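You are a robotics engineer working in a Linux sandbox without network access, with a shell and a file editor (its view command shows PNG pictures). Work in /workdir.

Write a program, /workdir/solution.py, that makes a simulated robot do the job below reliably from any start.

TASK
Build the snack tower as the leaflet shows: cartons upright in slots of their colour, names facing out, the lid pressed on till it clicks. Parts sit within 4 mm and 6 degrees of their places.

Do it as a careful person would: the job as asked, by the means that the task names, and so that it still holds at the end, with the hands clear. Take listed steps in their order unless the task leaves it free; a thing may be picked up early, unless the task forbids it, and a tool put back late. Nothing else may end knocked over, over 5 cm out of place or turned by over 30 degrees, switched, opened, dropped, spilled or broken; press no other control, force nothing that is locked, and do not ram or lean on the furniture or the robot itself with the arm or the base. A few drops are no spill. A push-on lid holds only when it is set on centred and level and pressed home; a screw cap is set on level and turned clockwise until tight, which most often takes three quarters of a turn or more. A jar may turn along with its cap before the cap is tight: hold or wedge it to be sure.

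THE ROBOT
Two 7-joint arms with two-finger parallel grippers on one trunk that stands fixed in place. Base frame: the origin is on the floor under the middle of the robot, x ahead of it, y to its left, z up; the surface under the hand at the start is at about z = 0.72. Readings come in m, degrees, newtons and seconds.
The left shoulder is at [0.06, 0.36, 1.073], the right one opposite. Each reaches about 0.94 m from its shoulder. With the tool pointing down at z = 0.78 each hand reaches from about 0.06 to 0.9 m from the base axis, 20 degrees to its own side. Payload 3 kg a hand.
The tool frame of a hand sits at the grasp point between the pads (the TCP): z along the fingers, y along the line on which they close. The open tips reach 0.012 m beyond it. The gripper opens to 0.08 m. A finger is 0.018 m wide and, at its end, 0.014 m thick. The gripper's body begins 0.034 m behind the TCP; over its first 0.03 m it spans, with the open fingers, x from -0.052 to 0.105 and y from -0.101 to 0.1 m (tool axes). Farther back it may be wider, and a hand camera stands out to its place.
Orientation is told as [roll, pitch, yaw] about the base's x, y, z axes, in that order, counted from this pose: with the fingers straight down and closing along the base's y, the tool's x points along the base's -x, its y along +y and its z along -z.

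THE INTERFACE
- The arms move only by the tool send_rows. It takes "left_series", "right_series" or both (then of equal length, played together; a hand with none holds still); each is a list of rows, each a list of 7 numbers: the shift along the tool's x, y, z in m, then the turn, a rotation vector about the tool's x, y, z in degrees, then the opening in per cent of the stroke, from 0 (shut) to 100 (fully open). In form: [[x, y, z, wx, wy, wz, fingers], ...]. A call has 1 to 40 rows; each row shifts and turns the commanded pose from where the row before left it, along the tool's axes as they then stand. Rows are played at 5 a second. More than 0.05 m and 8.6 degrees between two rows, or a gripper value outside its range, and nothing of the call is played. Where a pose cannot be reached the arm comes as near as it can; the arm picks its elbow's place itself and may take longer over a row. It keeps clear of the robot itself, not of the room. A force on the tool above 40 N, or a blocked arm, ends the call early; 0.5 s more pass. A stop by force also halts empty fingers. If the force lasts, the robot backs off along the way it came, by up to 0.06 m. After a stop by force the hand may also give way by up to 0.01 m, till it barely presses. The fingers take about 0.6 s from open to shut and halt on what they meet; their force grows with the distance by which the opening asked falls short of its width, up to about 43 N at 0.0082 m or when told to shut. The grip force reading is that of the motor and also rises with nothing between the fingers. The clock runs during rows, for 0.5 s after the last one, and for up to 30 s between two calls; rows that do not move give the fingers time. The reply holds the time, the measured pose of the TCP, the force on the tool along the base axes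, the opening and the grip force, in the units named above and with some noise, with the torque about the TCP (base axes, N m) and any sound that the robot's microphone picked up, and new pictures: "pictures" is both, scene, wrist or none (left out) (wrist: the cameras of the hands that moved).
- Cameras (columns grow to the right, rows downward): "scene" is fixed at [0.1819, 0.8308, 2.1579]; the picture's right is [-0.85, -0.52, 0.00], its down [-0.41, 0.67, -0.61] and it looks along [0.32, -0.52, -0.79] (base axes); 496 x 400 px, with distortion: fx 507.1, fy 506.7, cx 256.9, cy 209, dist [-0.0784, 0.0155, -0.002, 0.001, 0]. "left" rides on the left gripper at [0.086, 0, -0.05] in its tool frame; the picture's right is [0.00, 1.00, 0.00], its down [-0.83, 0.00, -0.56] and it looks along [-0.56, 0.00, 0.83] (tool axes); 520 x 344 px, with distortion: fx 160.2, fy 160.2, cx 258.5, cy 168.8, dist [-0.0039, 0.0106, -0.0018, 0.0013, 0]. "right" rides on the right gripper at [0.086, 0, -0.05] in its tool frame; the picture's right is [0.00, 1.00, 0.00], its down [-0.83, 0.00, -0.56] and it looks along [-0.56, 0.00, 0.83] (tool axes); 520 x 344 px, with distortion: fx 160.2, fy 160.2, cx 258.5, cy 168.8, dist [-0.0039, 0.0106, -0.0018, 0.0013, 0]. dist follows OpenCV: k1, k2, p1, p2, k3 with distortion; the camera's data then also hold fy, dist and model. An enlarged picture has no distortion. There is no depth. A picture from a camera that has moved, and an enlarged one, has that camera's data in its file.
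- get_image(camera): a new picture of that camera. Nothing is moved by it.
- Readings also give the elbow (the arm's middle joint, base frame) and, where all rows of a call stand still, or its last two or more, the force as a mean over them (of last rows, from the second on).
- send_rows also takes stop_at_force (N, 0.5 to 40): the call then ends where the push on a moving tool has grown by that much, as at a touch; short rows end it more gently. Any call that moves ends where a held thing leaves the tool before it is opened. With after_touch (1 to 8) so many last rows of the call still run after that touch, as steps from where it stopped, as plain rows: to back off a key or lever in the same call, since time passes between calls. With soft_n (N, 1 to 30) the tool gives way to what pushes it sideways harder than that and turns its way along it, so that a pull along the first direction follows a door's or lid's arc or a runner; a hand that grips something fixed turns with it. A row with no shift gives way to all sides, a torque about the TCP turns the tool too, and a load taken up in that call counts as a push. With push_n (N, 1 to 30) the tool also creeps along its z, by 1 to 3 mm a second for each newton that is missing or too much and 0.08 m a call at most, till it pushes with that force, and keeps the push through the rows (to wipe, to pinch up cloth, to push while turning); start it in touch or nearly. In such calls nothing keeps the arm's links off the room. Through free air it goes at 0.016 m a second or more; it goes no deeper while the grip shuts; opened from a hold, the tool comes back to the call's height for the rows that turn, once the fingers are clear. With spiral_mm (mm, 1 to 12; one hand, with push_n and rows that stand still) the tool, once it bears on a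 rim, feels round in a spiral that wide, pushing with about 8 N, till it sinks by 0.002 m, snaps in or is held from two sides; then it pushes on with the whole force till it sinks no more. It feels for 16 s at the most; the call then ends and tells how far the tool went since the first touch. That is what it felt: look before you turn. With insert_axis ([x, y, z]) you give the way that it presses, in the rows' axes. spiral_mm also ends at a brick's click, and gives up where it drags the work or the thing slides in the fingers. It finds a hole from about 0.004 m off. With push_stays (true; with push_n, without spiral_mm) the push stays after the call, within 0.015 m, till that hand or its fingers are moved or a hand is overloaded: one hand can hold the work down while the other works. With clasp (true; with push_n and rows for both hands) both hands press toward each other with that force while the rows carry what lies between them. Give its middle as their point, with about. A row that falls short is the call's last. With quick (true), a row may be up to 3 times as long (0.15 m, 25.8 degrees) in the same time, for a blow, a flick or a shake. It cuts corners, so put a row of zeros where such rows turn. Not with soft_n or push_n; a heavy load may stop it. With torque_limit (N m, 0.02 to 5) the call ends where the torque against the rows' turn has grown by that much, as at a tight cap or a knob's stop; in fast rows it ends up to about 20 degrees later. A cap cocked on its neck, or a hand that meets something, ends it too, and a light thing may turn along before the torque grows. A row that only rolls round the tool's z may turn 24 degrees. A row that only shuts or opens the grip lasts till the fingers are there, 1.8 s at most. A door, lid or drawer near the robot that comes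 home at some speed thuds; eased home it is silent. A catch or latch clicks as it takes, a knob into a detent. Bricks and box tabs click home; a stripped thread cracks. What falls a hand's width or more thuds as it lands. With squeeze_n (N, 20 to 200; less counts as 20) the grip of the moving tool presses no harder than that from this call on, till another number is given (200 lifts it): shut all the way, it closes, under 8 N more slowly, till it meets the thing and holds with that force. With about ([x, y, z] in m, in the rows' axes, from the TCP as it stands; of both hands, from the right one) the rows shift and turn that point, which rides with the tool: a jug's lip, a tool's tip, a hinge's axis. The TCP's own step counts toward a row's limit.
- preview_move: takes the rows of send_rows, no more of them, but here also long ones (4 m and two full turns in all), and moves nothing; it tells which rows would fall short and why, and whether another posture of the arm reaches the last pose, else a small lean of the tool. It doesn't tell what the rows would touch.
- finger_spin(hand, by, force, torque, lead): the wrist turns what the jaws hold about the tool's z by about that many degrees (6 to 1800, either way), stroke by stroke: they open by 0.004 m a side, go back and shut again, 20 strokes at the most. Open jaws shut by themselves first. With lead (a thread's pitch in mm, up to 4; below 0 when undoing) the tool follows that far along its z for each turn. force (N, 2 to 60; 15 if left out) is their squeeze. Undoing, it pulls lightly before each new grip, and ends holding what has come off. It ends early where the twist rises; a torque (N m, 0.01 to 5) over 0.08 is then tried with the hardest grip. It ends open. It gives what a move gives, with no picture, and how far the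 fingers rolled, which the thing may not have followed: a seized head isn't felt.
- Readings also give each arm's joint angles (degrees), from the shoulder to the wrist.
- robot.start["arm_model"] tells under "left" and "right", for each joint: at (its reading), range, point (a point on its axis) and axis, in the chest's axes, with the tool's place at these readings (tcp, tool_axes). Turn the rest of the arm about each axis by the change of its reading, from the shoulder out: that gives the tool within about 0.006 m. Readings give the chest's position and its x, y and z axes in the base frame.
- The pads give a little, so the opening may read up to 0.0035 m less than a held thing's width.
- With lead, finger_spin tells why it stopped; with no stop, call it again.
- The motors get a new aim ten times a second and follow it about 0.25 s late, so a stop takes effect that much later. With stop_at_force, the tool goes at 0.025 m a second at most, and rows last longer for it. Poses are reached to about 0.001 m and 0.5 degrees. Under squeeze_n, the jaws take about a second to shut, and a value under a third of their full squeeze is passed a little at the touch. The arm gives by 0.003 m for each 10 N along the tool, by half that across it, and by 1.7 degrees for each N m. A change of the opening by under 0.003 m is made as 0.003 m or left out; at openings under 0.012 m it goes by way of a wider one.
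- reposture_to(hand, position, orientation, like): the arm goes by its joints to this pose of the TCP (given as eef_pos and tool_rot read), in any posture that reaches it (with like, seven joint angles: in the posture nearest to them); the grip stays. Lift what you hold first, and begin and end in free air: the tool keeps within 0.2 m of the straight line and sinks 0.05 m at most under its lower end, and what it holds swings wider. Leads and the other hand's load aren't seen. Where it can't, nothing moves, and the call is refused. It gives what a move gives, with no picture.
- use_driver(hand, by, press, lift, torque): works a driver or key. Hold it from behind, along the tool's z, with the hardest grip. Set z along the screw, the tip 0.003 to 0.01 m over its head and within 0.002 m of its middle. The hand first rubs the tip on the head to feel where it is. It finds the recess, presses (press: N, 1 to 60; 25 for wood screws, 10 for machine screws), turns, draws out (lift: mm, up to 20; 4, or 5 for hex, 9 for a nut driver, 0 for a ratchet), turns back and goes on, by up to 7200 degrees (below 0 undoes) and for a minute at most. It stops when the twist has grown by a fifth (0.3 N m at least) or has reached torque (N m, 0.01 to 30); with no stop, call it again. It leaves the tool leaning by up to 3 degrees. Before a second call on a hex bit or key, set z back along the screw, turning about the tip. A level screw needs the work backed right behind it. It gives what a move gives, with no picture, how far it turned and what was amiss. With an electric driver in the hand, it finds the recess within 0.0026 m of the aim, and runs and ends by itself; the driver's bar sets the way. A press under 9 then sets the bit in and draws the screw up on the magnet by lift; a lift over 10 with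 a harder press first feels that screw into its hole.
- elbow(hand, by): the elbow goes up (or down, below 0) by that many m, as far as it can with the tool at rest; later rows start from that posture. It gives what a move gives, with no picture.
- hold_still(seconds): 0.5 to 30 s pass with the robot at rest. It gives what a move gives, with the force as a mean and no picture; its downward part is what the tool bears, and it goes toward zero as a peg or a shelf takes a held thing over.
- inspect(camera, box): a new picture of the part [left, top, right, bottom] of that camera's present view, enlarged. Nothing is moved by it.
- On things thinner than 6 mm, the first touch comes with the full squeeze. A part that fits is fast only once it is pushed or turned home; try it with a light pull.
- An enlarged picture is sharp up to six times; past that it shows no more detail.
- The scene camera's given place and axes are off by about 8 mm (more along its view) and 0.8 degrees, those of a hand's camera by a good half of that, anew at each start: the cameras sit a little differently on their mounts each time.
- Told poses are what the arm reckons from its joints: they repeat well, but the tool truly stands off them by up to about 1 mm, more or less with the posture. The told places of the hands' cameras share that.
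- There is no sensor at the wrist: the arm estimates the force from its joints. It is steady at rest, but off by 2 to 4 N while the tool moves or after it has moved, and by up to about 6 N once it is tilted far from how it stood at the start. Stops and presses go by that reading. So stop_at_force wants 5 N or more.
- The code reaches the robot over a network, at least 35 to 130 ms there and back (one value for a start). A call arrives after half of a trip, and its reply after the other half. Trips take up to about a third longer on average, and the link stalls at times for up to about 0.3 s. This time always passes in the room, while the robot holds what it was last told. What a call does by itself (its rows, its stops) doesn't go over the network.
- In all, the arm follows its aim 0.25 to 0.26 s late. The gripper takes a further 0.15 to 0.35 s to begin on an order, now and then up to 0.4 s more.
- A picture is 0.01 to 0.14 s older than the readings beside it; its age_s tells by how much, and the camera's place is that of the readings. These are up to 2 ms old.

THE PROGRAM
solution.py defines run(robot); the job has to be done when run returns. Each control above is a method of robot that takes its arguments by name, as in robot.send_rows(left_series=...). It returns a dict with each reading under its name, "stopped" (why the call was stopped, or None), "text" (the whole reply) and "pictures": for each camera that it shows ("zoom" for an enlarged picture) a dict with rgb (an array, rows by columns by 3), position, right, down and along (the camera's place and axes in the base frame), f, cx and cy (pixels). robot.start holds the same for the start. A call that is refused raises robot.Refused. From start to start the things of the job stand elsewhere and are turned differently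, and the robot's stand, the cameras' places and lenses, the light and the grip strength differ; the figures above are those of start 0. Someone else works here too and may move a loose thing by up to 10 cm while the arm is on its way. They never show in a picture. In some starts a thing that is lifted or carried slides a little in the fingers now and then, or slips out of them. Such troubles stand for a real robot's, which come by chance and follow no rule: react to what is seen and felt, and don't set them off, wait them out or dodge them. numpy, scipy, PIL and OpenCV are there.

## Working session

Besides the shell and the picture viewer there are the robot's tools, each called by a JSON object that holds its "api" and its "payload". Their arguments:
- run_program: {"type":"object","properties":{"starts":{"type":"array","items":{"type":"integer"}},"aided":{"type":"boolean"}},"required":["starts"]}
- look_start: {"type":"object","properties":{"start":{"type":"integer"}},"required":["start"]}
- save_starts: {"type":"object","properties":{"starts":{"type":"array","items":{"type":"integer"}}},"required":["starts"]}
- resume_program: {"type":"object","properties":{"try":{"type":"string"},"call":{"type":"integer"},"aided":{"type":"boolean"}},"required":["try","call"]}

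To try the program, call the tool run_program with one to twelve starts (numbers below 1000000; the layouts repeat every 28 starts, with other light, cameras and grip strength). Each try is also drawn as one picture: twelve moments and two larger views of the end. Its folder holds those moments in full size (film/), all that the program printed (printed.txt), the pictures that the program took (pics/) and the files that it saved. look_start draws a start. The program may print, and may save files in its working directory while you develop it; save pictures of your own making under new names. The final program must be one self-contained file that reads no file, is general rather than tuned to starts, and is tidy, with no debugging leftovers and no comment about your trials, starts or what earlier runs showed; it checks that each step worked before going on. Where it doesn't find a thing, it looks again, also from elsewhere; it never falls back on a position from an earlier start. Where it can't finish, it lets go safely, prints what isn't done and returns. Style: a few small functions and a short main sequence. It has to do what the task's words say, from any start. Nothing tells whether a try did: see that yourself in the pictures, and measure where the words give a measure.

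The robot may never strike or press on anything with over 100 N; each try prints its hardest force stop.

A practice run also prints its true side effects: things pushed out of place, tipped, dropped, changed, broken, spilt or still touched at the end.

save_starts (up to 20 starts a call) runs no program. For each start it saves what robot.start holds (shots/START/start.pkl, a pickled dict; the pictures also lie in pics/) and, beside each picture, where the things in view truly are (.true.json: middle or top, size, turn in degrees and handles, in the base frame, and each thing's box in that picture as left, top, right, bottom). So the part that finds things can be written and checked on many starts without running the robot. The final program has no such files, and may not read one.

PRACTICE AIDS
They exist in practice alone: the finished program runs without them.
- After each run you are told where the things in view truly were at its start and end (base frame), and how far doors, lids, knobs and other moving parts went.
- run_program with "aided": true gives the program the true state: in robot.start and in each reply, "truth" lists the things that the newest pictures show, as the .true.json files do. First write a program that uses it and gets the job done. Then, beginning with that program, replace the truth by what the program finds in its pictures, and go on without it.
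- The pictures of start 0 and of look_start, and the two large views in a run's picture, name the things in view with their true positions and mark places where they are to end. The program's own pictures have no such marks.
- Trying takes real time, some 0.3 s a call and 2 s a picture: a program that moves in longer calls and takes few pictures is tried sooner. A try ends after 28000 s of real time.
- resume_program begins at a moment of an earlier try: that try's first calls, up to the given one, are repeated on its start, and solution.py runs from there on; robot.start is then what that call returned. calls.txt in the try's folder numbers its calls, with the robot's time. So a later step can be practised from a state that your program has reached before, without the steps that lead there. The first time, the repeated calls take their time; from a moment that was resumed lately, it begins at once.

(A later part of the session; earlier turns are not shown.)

```bash
cd /workdir && ls -la . src dev && cat src/10_geometry.py src/30_reach.py
```

```text
.:
total 72
drwxr-xr-x  9 agent agent  4096 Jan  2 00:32 .
drwxr-xr-x 22 root  root   4096 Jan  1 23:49 ..
-rw-r--r--  1 agent agent  2241 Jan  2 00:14 base.py
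drwxr-xr-x  2 agent agent  4096 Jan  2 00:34 dev
-rw-r--r--  1 agent agent   369 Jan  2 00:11 last.py
-rw-r--r--  1 agent agent  1678 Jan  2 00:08 lay.py
-rw-r--r--  1 agent agent   592 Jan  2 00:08 mont.py
drwxr-xr-x  2 agent agent  4096 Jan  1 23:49 pics
-rw-r--r--  1 agent agent   509 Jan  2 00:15 rect.py
drwxr-xr-x 21 agent agent  4096 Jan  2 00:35 runs
drwxr-xr-x 16 agent agent  4096 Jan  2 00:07 shots
-rw-r--r--  1 agent agent 14481 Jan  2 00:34 solution.py
drwxr-xr-x  2 agent agent  4096 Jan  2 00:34 src
drwxr-xr-x  3 agent agent  4096 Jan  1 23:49 start0
drwxr-xr-x  2 agent agent  4096 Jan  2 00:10 v

dev:
total 24
drwxr-xr-x 2 agent agent 4096 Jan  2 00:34 .
drwxr-xr-x 9 agent agent 4096 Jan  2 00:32 ..
-rw-r--r-- 1 agent agent 1787 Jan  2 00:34 collect.py
-rw-r--r-- 1 agent agent 4139 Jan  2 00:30 geo.py
-rw-r--r-- 1 agent agent 1174 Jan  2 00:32 plan_test.py

src:
total 32
drwxr-xr-x 2 agent agent 4096 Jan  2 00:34 .
drwxr-xr-x 9 agent agent 4096 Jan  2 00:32 ..
-rw-r--r-- 1 agent agent 5068 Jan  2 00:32 10_geometry.py
-rw-r--r-- 1 agent agent 3369 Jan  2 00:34 30_reach.py
-rw-r--r-- 1 agent agent 4257 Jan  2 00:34 40_arm.py
-rw-r--r-- 1 agent agent 1264 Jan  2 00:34 50_plan.py
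"""Builds the snack tower of the leaflet.

The hand cameras find the parts by colour and measure them by their edges. Each part is
gripped so that both its place on the table and its seat are in reach and clear of the rest,
measured again in the fingers, set in by feel and looked at once more.
"""
import cv2
import numpy as np
from scipy.ndimage import gaussian_filter1d
from scipy.optimize import least_squares
from scipy.spatial.transform import Rotation

# ---------------------------------------------------------------- geometry (metres, degrees)

TABLE = 0.72
UP = np.array([0.0, 0.0, 1.0])
DOWN = np.diag([-1.0, 1.0, -1.0, 1.0])


def frame(x=0.0, y=0.0, z=0.0, yaw=0.0, pitch=0.0, roll=0.0):
    pose = np.eye(4)
    pose[:3, :3] = Rotation.from_euler("xyz", [roll, pitch, yaw], degrees=True).as_matrix()
    pose[:3, 3] = x, y, z
    return pose


def nudge(change):
    """The pose of a shift followed by a rotation vector in radians."""
    pose = np.eye(4)
    pose[:3, :3] = Rotation.from_rotvec(change[3:]).as_matrix()
    pose[:3, 3] = change[:3]
    return pose


def inv(pose):
    return np.linalg.inv(pose)


def apply(pose, points):
    """Points (n, 3) carried by one pose or by each of a stack of poses."""
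    return points @ np.swapaxes(pose[..., :3, :3], -1, -2) + pose[..., None, :3, 3]


def unit(vectors):
    return vectors / np.maximum(np.linalg.norm(vectors, axis=-1, keepdims=True), 1e-12)


def dot(a, b):
    return (a * b).sum(-1, keepdims=True)


def raised(pose, height):
    return frame(z=height) @ pose


def yaw_of(pose):
    return np.degrees(np.arctan2(pose[1, 0] - pose[0, 1], pose[0, 0] + pose[1, 1]))


def wrap(angle, period=360):
    return (angle + period / 2) % period - period / 2


def apart(a, b):
    """Distance and angle between two poses."""
    step = inv(a) @ b
    return np.linalg.norm(step[:3, 3]), np.degrees(Rotation.from_matrix(step[:3, :3]).magnitude())


def distance(points, solids):
    """Signed distance of points from the nearest solid; a solid without depth is a cylinder."""
    nearest = np.ones(points.shape[:-1])
    for pose, (width, depth, bottom, top) in solids:
        x, y, z = np.moveaxis((points - pose[:3, 3]) @ pose[:3, :3], -1, 0)
        out = [np.maximum(bottom - z, z - top)]
        out += [abs(x) - width / 2, abs(y) - depth / 2] if depth else [np.hypot(x, y) - width / 2]
        outside = np.sqrt(sum(np.maximum(d, 0) ** 2 for d in out))
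        nearest = np.minimum(nearest, outside + np.minimum(np.maximum.reduce(out), 0))
    return nearest


# ---------------------------------------------------------------- the kit
# A part's frame stands in the middle of its foot; its name, or the tier's bow, faces along -y.

CARTONS = ("yellow", "green", "purple")
SHAPES = {  # solids as width, depth (None: round), bottom, top
    "large tier": [(0.184, None, 0, 0.022)],
    "yellow": [(0.052, 0.020, 0, 0.088)],
    "green": [(0.052, 0.020, 0, 0.088)],
    "column": [(0.036, 0.036, 0, 0.090), (0.022, 0.022, 0.090, 0.103)],
    "small tier": [(0.124, None, 0, 0.022), (0.026, None, 0.022, 0.078), (0.015, None, 0.078, 0.085)],
    "purple": [(0.038, 0.016, 0, 0.070)],
    "lid": [(0.108, None, 0, 0.012), (0.024, None, 0.012, 0.036)],
    "topper": [(0.0044, None, 0, 0.050), (0.040, 0.002, 0.053, 0.103), (0.056, 0.002, 0.064, 0.092)],
}
BOW = (frame(y=-0.1), (0.058, 0.022, 0, 0.022))
LARGE_SLOTS = [frame(yaw=yaw) @ frame(y=-0.065, z=0.006) for yaw in range(0, 360, 60)]
SMALL_SLOTS = [frame(yaw=yaw) @ frame(y=-0.039, z=0.006) for yaw in range(0, 360, 90)]
STEPS = {  # in the leaflet's order: what holds the part, its seats there, how deep it goes in
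    "yellow": ("large tier", LARGE_SLOTS[0::2], 0.016),
    "green": ("large tier", LARGE_SLOTS[1::2], 0.016),
    "column": ("large tier", [frame(z=0.006)], 0.016),
    "small tier": ("column", [frame(z=0.090)], 0.013),
    "purple": ("small tier", SMALL_SLOTS, 0.016),
    "lid": ("small tier", [frame(z=0.078)], 0.007),
    "topper": ("lid", [frame(z=0.010)], 0.026),
}
SYMMETRY = {"column": 4, "small tier": 4, "lid": 12, "topper": 2}
GRIPS = {  # height of the grip, and for each turn of the hand the width between the pads
    "yellow": (0.076, {0: 0.020, 90: 0.052, 180: 0.020, 270: 0.052}),
    "green": (0.076, {0: 0.020, 90: 0.052, 180: 0.020, 270: 0.052}),
    "column": (0.079, dict.fromkeys(range(0, 360, 90), 0.036)),
    "small tier": (0.062, dict.fromkeys(range(0, 360, 15), 0.026)),
    "purple": (0.059, {0: 0.016, 90: 0.038, 180: 0.016, 270: 0.038}),
    "lid": (0.029, dict.fromkeys(range(0, 360, 30), 0.024)),
    "topper": (0.090, {0: 0.002, 180: 0.002}),
}


class Part:
    def __init__(self, kind, pose):
        self.kind, self.pose = kind, pose
        self.seat = None  # the number of its seat once it is in the tower
        self.read = kind not in CARTONS  # whether it is known which side bears the name

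    def solids(self):
        bow = [(self.pose @ BOW[0], BOW[1])] if self.kind == "large tier" else []
        return [(self.pose, shape) for shape in SHAPES[self.kind]] + bow


# ---------------------------------------------------------------- reach and clearance

SIDES = {"left": 1, "right": -1}
UPPER_ARM, FOREARM, WRIST_OFFSET, HAND_LENGTH = 0.3266, 0.3928, 0.088, 0.207
LONGEST = 0.713  # from shoulder to wrist with the elbow still a little bent
PALM = [(0, y, -0.054, 0.021) for y in np.linspace(-0.081, 0.081, 11)]  # balls: x, y, z, radius
PALM += [(0, y, -0.085, 0.033) for y in np.linspace(-0.068, 0.068, 5)]
PALM += [(0, 0, -0.145, 0.06), (0, 0, -0.21, 0.06), (0.06, 0, -0.08, 0.018), (0.088, 0, -0.056, 0.023)]
FINGER = [(x, 0.0065, z, 0.0075) for x in (-0.003, 0.003) for z in (0.005, -0.004)]
FINGER += [(0, 0.011, -0.014, 0.0105), (0, 0.015, -0.026, 0.0125)]


def hand_balls(opening):
    fingers = [(x, side * (y + opening / 2), z, r) for x, y, z, r in FINGER for side in (-1, 1)]
    return np.array(PALM + fingers)


def posture(side, poses):
    """For tool poses, with the elbow up: wrist, elbow, spare reach, spare joint travel, last joint."""
    shoulder = np.array([0.06, 0.36 * side, 1.073])
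    axis = poses[..., :3, 2]
    knuckle = poses[..., :3, 3] - HAND_LENGTH * axis
    forearm = unit(knuckle - shoulder)
    for _ in range(6):
        offset = unit(forearm - dot(forearm, axis) * axis)
        wrist = knuckle - WRIST_OFFSET * offset
        span = np.linalg.norm(wrist - shoulder, axis=-1, keepdims=True)
        out = (wrist - shoulder) / span
        over = unit(UP - dot(UP, out) * out)
        along = (span ** 2 + UPPER_ARM ** 2 - FOREARM ** 2) / (2 * span)
        rise = np.sqrt(np.maximum(UPPER_ARM ** 2 - along ** 2, 0.002))
        slope = np.arctan2(rise, span - along) + np.radians(12.1)
        forearm = np.cos(slope) * out - np.sin(slope) * over
    roll = np.degrees(np.arccos(np.clip(dot(unit(np.cross(axis, forearm)), np.cross(over, -out)), -1, 1)))
    bend = np.degrees(np.arccos(np.clip(dot(forearm, axis), -1, 1)))
    spin = np.degrees(np.arctan2(-side * dot(offset, poses[..., :3, 1]), -dot(offset, poses[..., :3, 0])))
    spin = wrap(spin + 45)
    travel = np.minimum.reduce([100 - roll, bend, 164 - abs(spin)])
    return wrist, shoulder + along * out + rise * over, LONGEST - span[..., 0], travel[..., 0], spin[..., 0]


def clearance(side, poses, balls, solids):
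    """Least gap between the solids and the forearm or the balls that ride with the tool."""
    wrist, elbow = posture(side, poses)[:2]
    forearm = wrist[..., None, :] + np.linspace(0, 0.6, 4)[:, None] * (elbow - wrist)[..., None, :]
    gaps = distance(np.concatenate([apply(poses, balls[:, :3]), forearm], -2), solids)
    return (gaps - np.r_[balls[:, 3], [0.07] * 4]).min(-1)


def strain(side, poses):
    """Cost of poses near the end of the arm's reach or of a joint; infinite beyond."""
    reach, travel = posture(side, poses)[2:4]
    cost = np.maximum(1 - reach / 0.01, 0) + np.maximum(2 - travel / 20, 0)
    return np.where((reach < 0) | (travel < 15), np.inf, cost)


def effort(side, poses, opening, solids, rise=0.09):
    """Cost of coming straight down to each of the poses; infinite where that can't be done."""
    cost = np.maximum(strain(side, poses), strain(side, raised(poses, rise)))
    near = np.isfinite(cost)
    gap = clearance(side, poses[near], hand_balls(opening), solids)
    cost[near] += np.where(gap < 0.002, np.inf, 3 * np.maximum(1 - gap / 0.014, 0) ** 2)
    return cost
```

```bash
cd /workdir && cat src/40_arm.py src/50_plan.py dev/geo.py dev/collect.py lay.py mont.py last.py
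```

```text
# ---------------------------------------------------------------- moving


def glide(side, start, end, step=0.03, turn=7.5):
    """Poses from start to end; the hand turns the way round that its last joint allows."""
    yaws = [yaw_of(pose @ DOWN) for pose in (start, end)]
    leans = [Rotation.from_matrix((pose @ DOWN @ frame(yaw=-yaw))[:3, :3]).as_rotvec()
             for pose, yaw in zip((start, end), yaws)]
    spin = side * (posture(side, end)[4] - posture(side, start)[4])
    spin += wrap(yaws[1] - yaws[0] - spin)
    shift, lean = end[:3, 3] - start[:3, 3], leans[1] - leans[0]
    angle = np.hypot(spin, np.degrees(np.linalg.norm(lean)))
    count = int(max(np.linalg.norm(shift) / step, angle / turn)) + 1
    return [nudge(np.r_[start[:3, 3] + t * shift, leans[0] + t * lean]) @ frame(yaw=yaws[0] + t * spin) @ DOWN
            for t in np.arange(1, count + 1) / count]


def within_reach(side, poses):
    """The poses, drawn toward the shoulder where they lie too far out."""
    poses = np.array(poses)
    for _ in range(3):
        inward = unit([0.06, 0.36 * side] - poses[:, :2, 3])
        poses[:, :2, 3] += inward * np.maximum(-posture(side, poses)[2], 0)[:, None]
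    return poses


def route(side, start, end, balls, solids):
    """Up, across and down, at the least height that keeps the hand and its load clear."""
    wanted = min(0.025, *clearance(side, np.array([start, end]), balls, solids)) - 0.001
    near = np.linalg.norm(start[:2, 3] - end[:2, 3]) < 0.012 and apart(start, end)[1] < 8
    lowest = max(start[2, 3], end[2, 3])
    best = None
    for height in np.arange(lowest, max(lowest, 1.16) + 0.001, 0.02):
        tops = [raised(pose, height - pose[2, 3]) for pose in (start, end)]
        gap = clearance(side, within_reach(side, glide(side, *tops, 0.01, 4)), balls, solids).min()
        if best is None or gap > best[0] + 0.003:
            best = gap, tops
        if gap >= (wanted if near else 0.02):
            break
    corners = [start, *best[1], end]
    legs = [glide(side, a, b) for a, b in zip(corners, corners[1:]) if not np.allclose(a, b, atol=1e-4)]
    return list(within_reach(side, [pose for leg in legs for pose in leg + leg[-1:]] + [end])[:-1]) or [end]


class Arm:
    def __init__(self, robot, name):
        self.robot, self.name, self.side = robot, name, SIDES[name]
        self.reply = robot.start
        self.aim, self.opening = self.pose(), self.gap()
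        self.mount = np.eye(4)  # how the camera truly sits against its told place
        self.load = np.zeros((0, 4))  # balls of what the hand carries
        self.home = frame(0.32, 0.45 * self.side, 1.1) @ DOWN

    def pose(self):
        roll, pitch, yaw = self.reply[self.name + "_tool_rot"]
        return frame(*self.reply[self.name + "_eef_pos"], yaw, pitch, roll) @ DOWN

    def gap(self):
        return self.reply[self.name + "_finger_gap"]

    def play(self, poses, **options):
        """Sends the tool through the poses; tells whether it got through without a stop."""
        rows = []
        for a, b in zip([self.aim, *poses], poses):
            step = inv(a) @ b
            turn = Rotation.from_matrix(step[:3, :3]).as_rotvec(degrees=True)
            rows.append(np.r_[step[:3, 3], turn, np.clip(self.opening / 0.0008, 0, 100)].tolist())
        for first in range(0, len(rows), 40):
            self.reply = self.robot.send_rows(**{self.name + "_series": rows[first:first + 40]}, **options)
            if self.reply["stopped"]:
                self.aim = self.pose()
                return False
        off = inv(poses[-1]) @ self.pose()
        off = np.r_[off[:3, 3], Rotation.from_matrix(off[:3, :3]).as_rotvec()]
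        self.aim = poses[-1] @ nudge(off * (1 if np.linalg.norm(off[:3]) > 0.002 else 0.25))
        return True

    def slide(self, end, step=0.02, **options):
        """A straight move."""
        return self.play(glide(self.side, self.aim, end, step, step * 350) + [end], **options)

    def fingers(self, opening, **options):
        self.opening = opening
        self.play([self.aim], **options)

    def travel(self, end, solids):
        balls = np.vstack([hand_balls(self.gap()), self.load])
        return self.play(route(self.side, self.aim, end, balls, solids))


# ---------------------------------------------------------------- planning


PICK_PLAY, RELEASE_PLAY = 0.013, 0.007  # how much wider than the part the fingers open


def grips(kind):
    """Ways to hold a standing part, for each width: tool poses in its frame and their cost."""
    height, widths = GRIPS[kind]
    tilts = np.arange(-40, 41, 10)
    for width in sorted(set(widths.values())):
        turns = [turn for turn in widths if widths[turn] == width]
        holds = np.array([frame(z=height, yaw=turn, pitch=tilt) @ DOWN for turn in turns for tilt in tilts])
        yield width, holds, np.tile((tilts / 22) ** 2, len(turns))


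def transfers(kind, starts, ends, solids):
    """For each pair of start and end pose: the least cost, and the arm, hold and width for it."""
    costs, ways = [], []
    for name, side in SIDES.items():
        for width, holds, cost in grips(kind):
            take = effort(side, starts[:, None] @ holds, width + PICK_PLAY, solids)
            give = effort(side, ends[:, None] @ holds, width + RELEASE_PLAY, solids)
            costs.append(take[:, None] + give + cost)
            ways += [(name, hold, width) for hold in holds]
    costs = np.concatenate(costs, -1)
    return costs.min(-1), costs.argmin(-1), ways


import pickle,cv2,numpy as np,sys
from scipy.spatial.transform import Rotation as Rot
from scipy.optimize import least_squares
from scipy.ndimage import gaussian_filter1d
def frame(x=0,y=0,z=0,yaw=0):
    T=np.eye(4);T[:3,3]=x,y,z;T[:3,:3]=Rot.from_euler('z',yaw,degrees=True).as_matrix();return T
def delta(v):
    T=np.eye(4);T[:3,3]=v[:3];T[:3,:3]=Rot.from_rotvec(v[3:]).as_matrix();return T
def ap(T,P): return P@T[:3,:3].T+T[:3,3]
def told(p):
    T=np.eye(4);T[:3,:3]=Rot.from_matrix(np.c_[p['right'],p['down'],p['along']]).as_matrix();T[:3,3]=p['position'];return T
def proj(p,M,X):
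    c=ap(np.linalg.inv(told(p)@M),X);return c[...,:2]/c[...,2:]*p['f']+[p['cx'],p['cy']]
def line(a,b,n=8):
    a,b=np.array(a,float),np.array(b,float);t=np.linspace(.12,.88,n)[:,None];P=a+t*(b-a);return np.stack([P,P+(b-a)*1e-3],1)
def ring(r,z,n=48):
    a=np.linspace(0,2*np.pi,n,endpoint=False)[:,None]+[0,1e-3];return np.stack([r*np.cos(a),r*np.sin(a),a*0+z],-1)
def around(E,n): return np.concatenate([ap(frame(yaw=360/n*i),E) for i in range(n)])
def large(g):
    R,ro,rm,rn,ri,w=g;z=.022
    return [ring(R,z),around(line((-.03,-ro,z),(.03,-ro,z)),6),around(line((-.028,-rm,z),(.028,-rm,z)),6),around(line((-.028,-rn,z),(.028,-rn,z)),6),around(line((-.026,-ri,z),(.026,-ri,z)),6),
      around(np.concatenate([line((s*w,-.077,z),(s*w,-.083,z),2) for s in(1,-1)]),6)]
def small(g):
    R,ro,rm,rn,ri,w,r1,z1,r2,z2=g;z=.022
    return [ring(R,z),around(line((-.02,-ro,z),(.02,-ro,z)),4),around(line((-.02,-rm,z),(.02,-rm,z)),4),around(line((-.02,-rn,z),(.02,-rn,z)),4),around(line((-.022,-ri,z),(.022,-ri,z)),4),
      around(np.concatenate([line((s*w,-.05,z),(s*w,-.056,z),2) for s in(1,-1)]),4),ring(r1,z1,24),ring(r2,z2,24)]
def peaks(p,uv,sig):
    t=uv[:,1]-uv[:,0];t/=np.linalg.norm(t,axis=1,keepdims=True);n=t[:,::-1]*[1,-1]
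    s=np.arange(-20,20.1,.5)
    G=(uv[:,0,None,None]+s[:,None,None]*n[:,None,None]+np.array([-1.5,0,1.5])[:,None]*t[:,None,None]).astype(np.float32)
    I=cv2.remap(p['rgb'].astype(np.float32),G.reshape(len(uv),-1,2),None,cv2.INTER_LINEAR,borderMode=cv2.BORDER_REPLICATE).reshape(len(uv),len(s),3,3).mean(2)
    g=np.linalg.norm(gaussian_filter1d(I,1.5,axis=1,order=1),axis=2)
    pk=(g>=np.roll(g,1,1))&(g>=np.roll(g,-1,1))
    k=np.clip((g*pk*np.exp(-s**2/2/sig**2)).argmax(1),1,len(s)-2);i=np.arange(len(k))
    a,b,c=g[i,k-1],g[i,k],g[i,k+1]
    off=s[k]+.25*(a-c)/np.minimum(a-2*b+c,-1e-6)
    return uv[:,0]+off[:,None]*n,n,b
if __name__=='__main__':
    L=pickle.load(open('runs/005_start0/log.pkl','rb'))
    sets=[([l['pic'] for l in L if l['tag']=='large'],large,[.806,-.07,-90],[.0905,.0833,.0768,.0512,.0473,.0305]),([l['pic'] for l in L if l['tag']=='small'],small,[.835,-.293,-76],[.061,.0564,.0493,.0273,.0242,.0242,.013,.075,.0072,.085])]
    x=np.array([0,0,0,0,0,0,*sets[0][2],*sets[1][2],*sets[0][3],*sets[1][3]],float)
    x[:3]=[0,-.004,.004]
    def E(x,k):
        g=x[12:18] if k==0 else x[18:];T=frame(*x[6+3*k:8+3*k],.72,x[8+3*k]);return ap(T,np.concatenate(sets[k][1](g)))
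    for it,sig in enumerate([10,8,6,4,3,2,2,2,2,1.5,1.5]):
        ks=[0] if it<4 else [0,1]
        obs=[(k,p,*peaks(p,proj(p,delta(x[:6]),E(x,k)),sig*(3 if k and it<6 else 1))) for k in ks for p in sets[k][0]]
        free=np.arange(12) if it<7 else np.arange(len(x))
        def res(v):
            y=x.copy();y[free]=v
            return np.concatenate([((proj(p,delta(y[:6]),E(y,k)[:,0])-q)*n).sum(1)*(b>2) for k,p,q,n,b in obs]+[(v-x[free])*1e-3])
        r=least_squares(res,x[free],loss='cauchy',f_scale=max(.4,sig/4),x_scale='jac');x[free]=r.x
        print(it,np.median(abs(r.fun)).round(3),(x[:3]*1000).round(1),np.degrees(x[3:6]).round(2),x[6:12].round(4))
    print((x[12:18]*1000).round(2),(x[18:]*1000).round(2))
    ims=[]
    for k,p,*_ in [obs[1],obs[3],obs[5],obs[7]]:
        im=cv2.resize(p['rgb'][...,::-1],None,fx=1.7,fy=1.7,interpolation=cv2.INTER_CUBIC)
        for u in proj(p,delta(x[:6]),E(x,k)[:,0]): cv2.circle(im,tuple(np.round((u+.5)*1.7-.5).astype(int)),1,(0,0,255),-1)
        ims.append(im[:580])
    cv2.imwrite('v/a.png',np.vstack([np.hstack(ims[:2]),np.hstack(ims[2:])]))
import pickle
def run(robot):
    LOG=[]
    T=robot.start['truth']
    t=[t for t in T if 'large' in t['name']][0]
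    L=frame(*t['centre'][:2],TABLE,t['yaw'])@frame(y=0.009)
    arms={n:Arm(robot,n) for n in SIDES}
    blind=[(frame(),(4,4,0,0.99))]
    truth={(t['name'],tuple(t['centre'])):t for t in T}
    def keep(a,tag,box):
        r=robot.inspect(camera=a.name,box=box)
        for t in r.get('truth') or []: truth[(t['name'],tuple(t['centre']))]=t
        LOG.append(dict(tag=tag,hand=a.name,pic=r['pictures']['zoom'],tool=a.pose(),truth=r.get('truth'),q=a.reply[a.name+'_joint angles']))
    arms['right'].travel(arms['right'].home,blind)
    for a in arms.values():
        s=a.side
        for x,y,yaw in [(0.52,0.28,0),(0.6,0.06,0),(0.75,0.08,-150),(0.8,0.3,-180)]:
            ok=a.travel(frame(x,y*s,1.04,yaw*s)@DOWN,blind)
            keep(a,'survey',[0,0,520,344])
            print(a.name,ok,np.round(apart(a.pose(),frame(x,y*s,1.04,yaw*s)@DOWN),4),a.reply[a.name+'_joint angles'])
        for yaw in (-140,-60,20):
            for back in np.arange(0,0.2,0.01):
                P=frame(*(L[:2,3]+back*unit([0.06,0.36*s]-L[:2,3])),0.93,yaw*s)@DOWN@frame(x=-0.03)
                if posture(s,P)[2]>0.01: break
            ok=a.travel(P,[(frame(),(4,4,0,0.85))])
            c=(inv(a.pose()@frame(0.086,0,-0.05))@np.r_[L[:2,3],0.742,1])[:3];c=np.array([[0,1,0],[-.828,0,-.561],[-.561,0,.828]])@c
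            u,v=np.clip(258.5+160*c[0]/c[2],140,380),np.clip(169+160*c[1]/c[2],93,251)
            keep(a,'tier',[int(u-140),int(v-93),int(u+140),int(v+93)])
            print(a.name,ok,back,np.round(apart(a.pose(),P),4),a.reply[a.name+'_joint angles'])
        a.travel(a.home,blind)
    pickle.dump(dict(log=LOG,truth=list(truth.values()),start=T),open('log.pkl','wb'))
import json,pickle,os
import numpy as np,cv2
def truth(s):
    T={}
    for c in ['scene','left','right']:
        for t in json.load(open(f'/workdir/shots/{s}/pics/000_{c}.true.json'))['things']:
            T[(t['name'],tuple(t['centre']))]=t
    return list(T.values())
if __name__=='__main__':
  tiles=[]
  col={'yellow':(0,220,255),'green':(0,140,0),'purple':(200,60,160),'gold':(0,120,180),'pink':(150,100,255),'banknote':(0,0,255)}
  for s in sorted(int(d) for d in os.listdir('shots')):
    st=pickle.load(open(f'shots/{s}/start.pkl','rb'))
    T=truth(s)
    print(s,len(T),st['left_eef_pos'],st['right_eef_pos'],st['left_tool_rot'],st['right_tool_rot'],st['chest position'])
    print('   ',[(t['name'][:9],t['centre'],t['yaw']) for t in T if 'carton' not in t['name']])
    im=np.full((330,480,3),255,np.uint8)
    P=lambda x,y:(int((0.45-y)*420),int((1.1-x)*420))
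    for t in T:
        x,y,z=t['centre'];a=np.radians(t['yaw']);w,d,_=t['size']
        c=col.get(t['name'].split()[0],(100,100,100))
        if 'round' in t['name']:
            cv2.circle(im,P(x,y),int(w/2*420),c,1); cv2.line(im,P(x,y),P(x+w/2*np.cos(a),y+w/2*np.sin(a)),c,1)
        else:
            pts=[P(x+i*w/2*np.cos(a)-j*d/2*np.sin(a),y+i*w/2*np.sin(a)+j*d/2*np.cos(a)) for i,j in[(1,1),(1,-1),(-1,-1),(-1,1)]]
            cv2.fillPoly(im,[np.array(pts)],c)
    for sy in(.36,-.36): cv2.circle(im,P(.06,sy),int(.84*420),(200,200,200),1)
    cv2.putText(im,str(s),(5,20),0,.7,(0,0,0),2);cv2.rectangle(im,(0,0),(479,329),(0,0,0),1)
    tiles.append(im)
  while len(tiles)%4: tiles.append(tiles[0]*0)
  cv2.imwrite('v/a.png',np.vstack([np.hstack(tiles[i:i+4]) for i in range(0,len(tiles),4)]))
import sys,cv2,numpy as np
def mont(files,out,cols,scale=1.0):
    ims=[cv2.imread(f) for f in files]
    h=max(i.shape[0] for i in ims);w=max(i.shape[1] for i in ims)
    rows=(len(ims)+cols-1)//cols
    M=np.zeros((rows*h,cols*w,3),np.uint8)
    for k,i in enumerate(ims):
        M[(k//cols)*h:(k//cols)*h+i.shape[0],(k%cols)*w:(k%cols)*w+i.shape[1]]=i
    if scale!=1: M=cv2.resize(M,None,fx=scale,fy=scale,interpolation=cv2.INTER_AREA if scale<1 else cv2.INTER_CUBIC)
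    cv2.imwrite(out,M)
if __name__=='__main__':
    mont(sys.argv[4:],sys.argv[1],int(sys.argv[2]),float(sys.argv[3]))
import glob,cv2,numpy as np,sys
from mont import mont
# usage: last.py cols scale [first last] [run]
d=sys.argv[5] if len(sys.argv)>5 else sorted(glob.glob('runs/*'))[-1]
f=sorted(glob.glob(d+'/pics/*.png'))[3:]
if len(sys.argv)>3: f=f[int(sys.argv[3]):int(sys.argv[4])]
print(d,[x.split('/')[-1][:-4] for x in f])
mont(f,'v/a.png',int(sys.argv[1]),float(sys.argv[2]))
```

```bash
cd /workdir && cat > dev/showsurvey.py <<'E'
import pickle,cv2,numpy as np,sys
s=sys.argv[1]
D=pickle.load(open(f'runs/009_start{s}/log.pkl','rb'))
ims=[l['pic']['rgb'][...,::-1] for l in D['log'] if l['tag']=='survey']
print([ (l['tag'],l['pic']['rgb'].shape,round(l['pic']['f'],1),l['truth'] and len(l['truth'])) for l in D['log']])
print(D['log'][0]['pic'].keys())
print(len(D['truth']),D['truth'][0])
cv2.imwrite('v/a.png',np.vstack([np.hstack(ims[i:i+3]+[ims[0]*0]*(3-len(ims[i:i+3]))) for i in (0,3,6)]))
E
python3 dev/showsurvey.py 1
```

```text
[('survey', (347, 520, 3), 162.9, 16), ('survey', (347, 520, 3), 162.9, 16), ('survey', (347, 520, 3), 162.9, 16), ('survey', (347, 520, 3), 162.9, 16), ('tier', (347, 520, 3), 299.3, 16), ('tier', (347, 520, 3), 299.0, 16), ('tier', (347, 520, 3), 299.1, 16), ('survey', (347, 520, 3), 162.9, 16), ('survey', (347, 520, 3), 162.9, 16), ('survey', (347, 520, 3), 162.9, 16), ('survey', (347, 520, 3), 162.9, 16), ('tier', (347, 520, 3), 298.4, 16), ('tier', (347, 520, 3), 298.8, 16), ('tier', (347, 520, 3), 299.6, 16)]
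dict_keys(['position', 'right', 'down', 'along', 'f', 'cx', 'cy', 'age_s', 'rgb'])
19 {'name': 'large round tier', 'centre': [0.796, -0.02, 0.731], 'size': [0.181, 0.201, 0.022], 'yaw': -90.0, 'tilt': 0, 'foot_top_z': [0.72, 0.742]}
```

View /workdir/v/a.png

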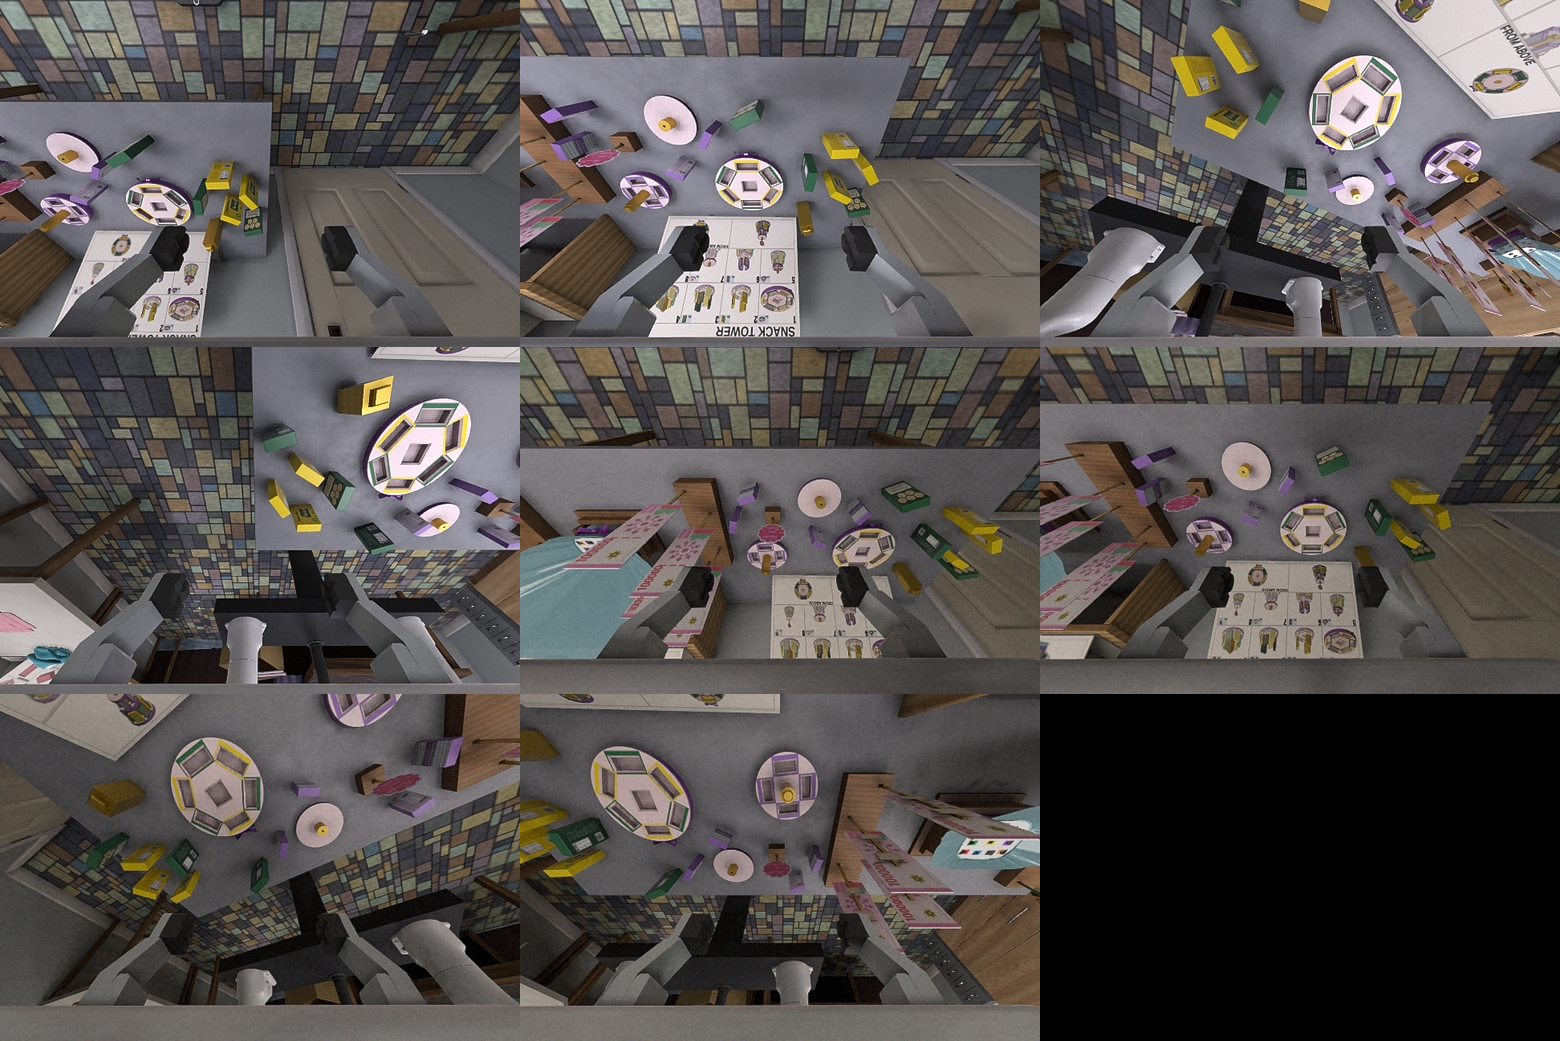

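```bash
cd /workdir && python3 - <<'E'
import pickle
for s in [1,2,3,5,6,7,8,9,10,11,12,13]:
    D=pickle.load(open(f'runs/009_start{s}/log.pkl','rb'))
    if s==1:
        for t in D['truth']: print({k:v for k,v in t.items() if k in('name','centre','size','yaw','tilt')})
    print(s,[(t['centre'][:2],t['yaw']) for t in D['truth'] if 'large' in t['name']][:1],[(t['centre'],t['yaw'],t['size']) for t in D['truth'] if 'leaflet' in t['name']])
E
```

```text
{'name': 'large round tier', 'centre': [0.796, -0.02, 0.731], 'size': [0.181, 0.201, 0.022], 'yaw': -90.0, 'tilt': 0}
{'name': 'yellow wafer carton', 'centre': [0.667, 0.19, 0.764], 'size': [0.052, 0.02, 0.088], 'yaw': 92.0, 'tilt': 0}
{'name': 'green cracker carton', 'centre': [0.838, 0.265, 0.764], 'size': [0.052, 0.02, 0.088], 'yaw': -73.0, 'tilt': 0}
{'name': 'yellow wafer carton', 'centre': [0.784, 0.208, 0.764], 'size': [0.052, 0.02, 0.088], 'yaw': -120.0, 'tilt': 0}
{'name': 'green cracker carton', 'centre': [0.737, 0.132, 0.764], 'size': [0.052, 0.02, 0.088], 'yaw': 175.0, 'tilt': 0}
{'name': 'yellow wafer carton', 'centre': [0.719, 0.256, 0.764], 'size': [0.052, 0.02, 0.088], 'yaw': -145.0, 'tilt': 0}
{'name': 'green cracker carton', 'centre': [0.601, 0.002, 0.764], 'size': [0.052, 0.02, 0.088], 'yaw': -66.0, 'tilt': 0}
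{'name': 'gold square column', 'centre': [0.897, 0.137, 0.771], 'size': [0.036, 0.036, 0.103], 'yaw': 105.0, 'tilt': 0}
{'name': 'small round tier', 'centre': [0.827, -0.316, 0.762], 'size': [0.122, 0.124, 0.085], 'yaw': -85.0, 'tilt': 0}
{'name': 'purple sweet carton', 'centre': [0.673, -0.388, 0.755], 'size': [0.038, 0.016, 0.07], 'yaw': 166.0, 'tilt': 0}
{'name': 'purple sweet carton', 'centre': [0.732, -0.173, 0.755], 'size': [0.038, 0.016, 0.07], 'yaw': 62.0, 'tilt': 0}
{'name': 'purple sweet carton', 'centre': [0.647, -0.084, 0.755], 'size': [0.038, 0.016, 0.07], 'yaw': -34.0, 'tilt': 0}
{'name': 'purple sweet carton', 'centre': [0.599, -0.347, 0.755], 'size': [0.038, 0.016, 0.07], 'yaw': -70.0, 'tilt': 0}
{'name': 'pink thank-you topper', 'centre': [0.676, -0.295, 0.78], 'size': [0.062, 0.005, 0.109], 'yaw': -90.0, 'tilt': 1}
{'name': 'round lid with gold knob', 'centre': [0.629, -0.177, 0.738], 'size': [0.108, 0.108, 0.036], 'yaw': -89.0, 'tilt': 0}
{'name': 'banknote on a skewer', 'centre': [0.652, -0.45, 0.849], 'size': [0.065, 0.004, 0.246], 'yaw': -90.0, 'tilt': 1}
{'name': 'banknote on a skewer', 'centre': [0.592, -0.495, 0.849], 'size': [0.065, 0.004, 0.246], 'yaw': -90.0, 'tilt': 1}
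{'name': 'snack tower leaflet', 'centre': [1.042, -0.094, 0.853], 'size': [0.42, 0.193, 0.265], 'yaw': -91.0, 'tilt': 0}
{'name': 'banknote on a skewer', 'centre': [0.772, -0.45, 0.849], 'size': [0.065, 0.004, 0.246], 'yaw': -90.0, 'tilt': 1}
1 [([0.796, -0.02], -90.0)] [([1.042, -0.094, 0.853], -91.0, [0.42, 0.193, 0.265])]
2 [([0.746, 0.08], -90.0)] [([0.976, -0.016, 0.853], -88.0, [0.42, 0.193, 0.265])]
3 [([0.755, -0.103], -3.0)] [([0.993, -0.209, 0.853], -91.0, [0.42, 0.193, 0.265])]
5 [([0.696, -0.02], -90.0)] [([0.936, -0.136, 0.853], -89.0, [0.42, 0.193, 0.265])]
6 [([0.776, -0.003], 90.0)] [([1.045, -0.113, 0.853], -91.0, [0.42, 0.193, 0.265])]
7 [([0.696, -0.07], -90.0)] [([0.926, -0.101, 0.853], -87.0, [0.42, 0.193, 0.265])]
8 [([0.798, -0.102], -92.0)] [([1.035, -0.178, 0.853], -86.0, [0.42, 0.193, 0.265])]
9 [([0.796, 0.03], -90.0)] [([1.036, -0.046, 0.853], -92.0, [0.42, 0.193, 0.265])]
10 [([0.752, -0.079], -9.0)] [([0.985, -0.128, 0.853], -87.0, [0.42, 0.193, 0.265])]
11 [([0.746, 0.03], -90.0)] [([0.972, -0.107, 0.853], -88.0, [0.42, 0.193, 0.265])]
12 [([0.732, 0.009], -84.0)] [([0.984, -0.1, 0.853], -90.0, [0.42, 0.193, 0.265])]
13 [([0.737, -0.011], -89.0)] [([0.99, -0.115, 0.853], -89.0, [0.42, 0.193, 0.265])]
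```

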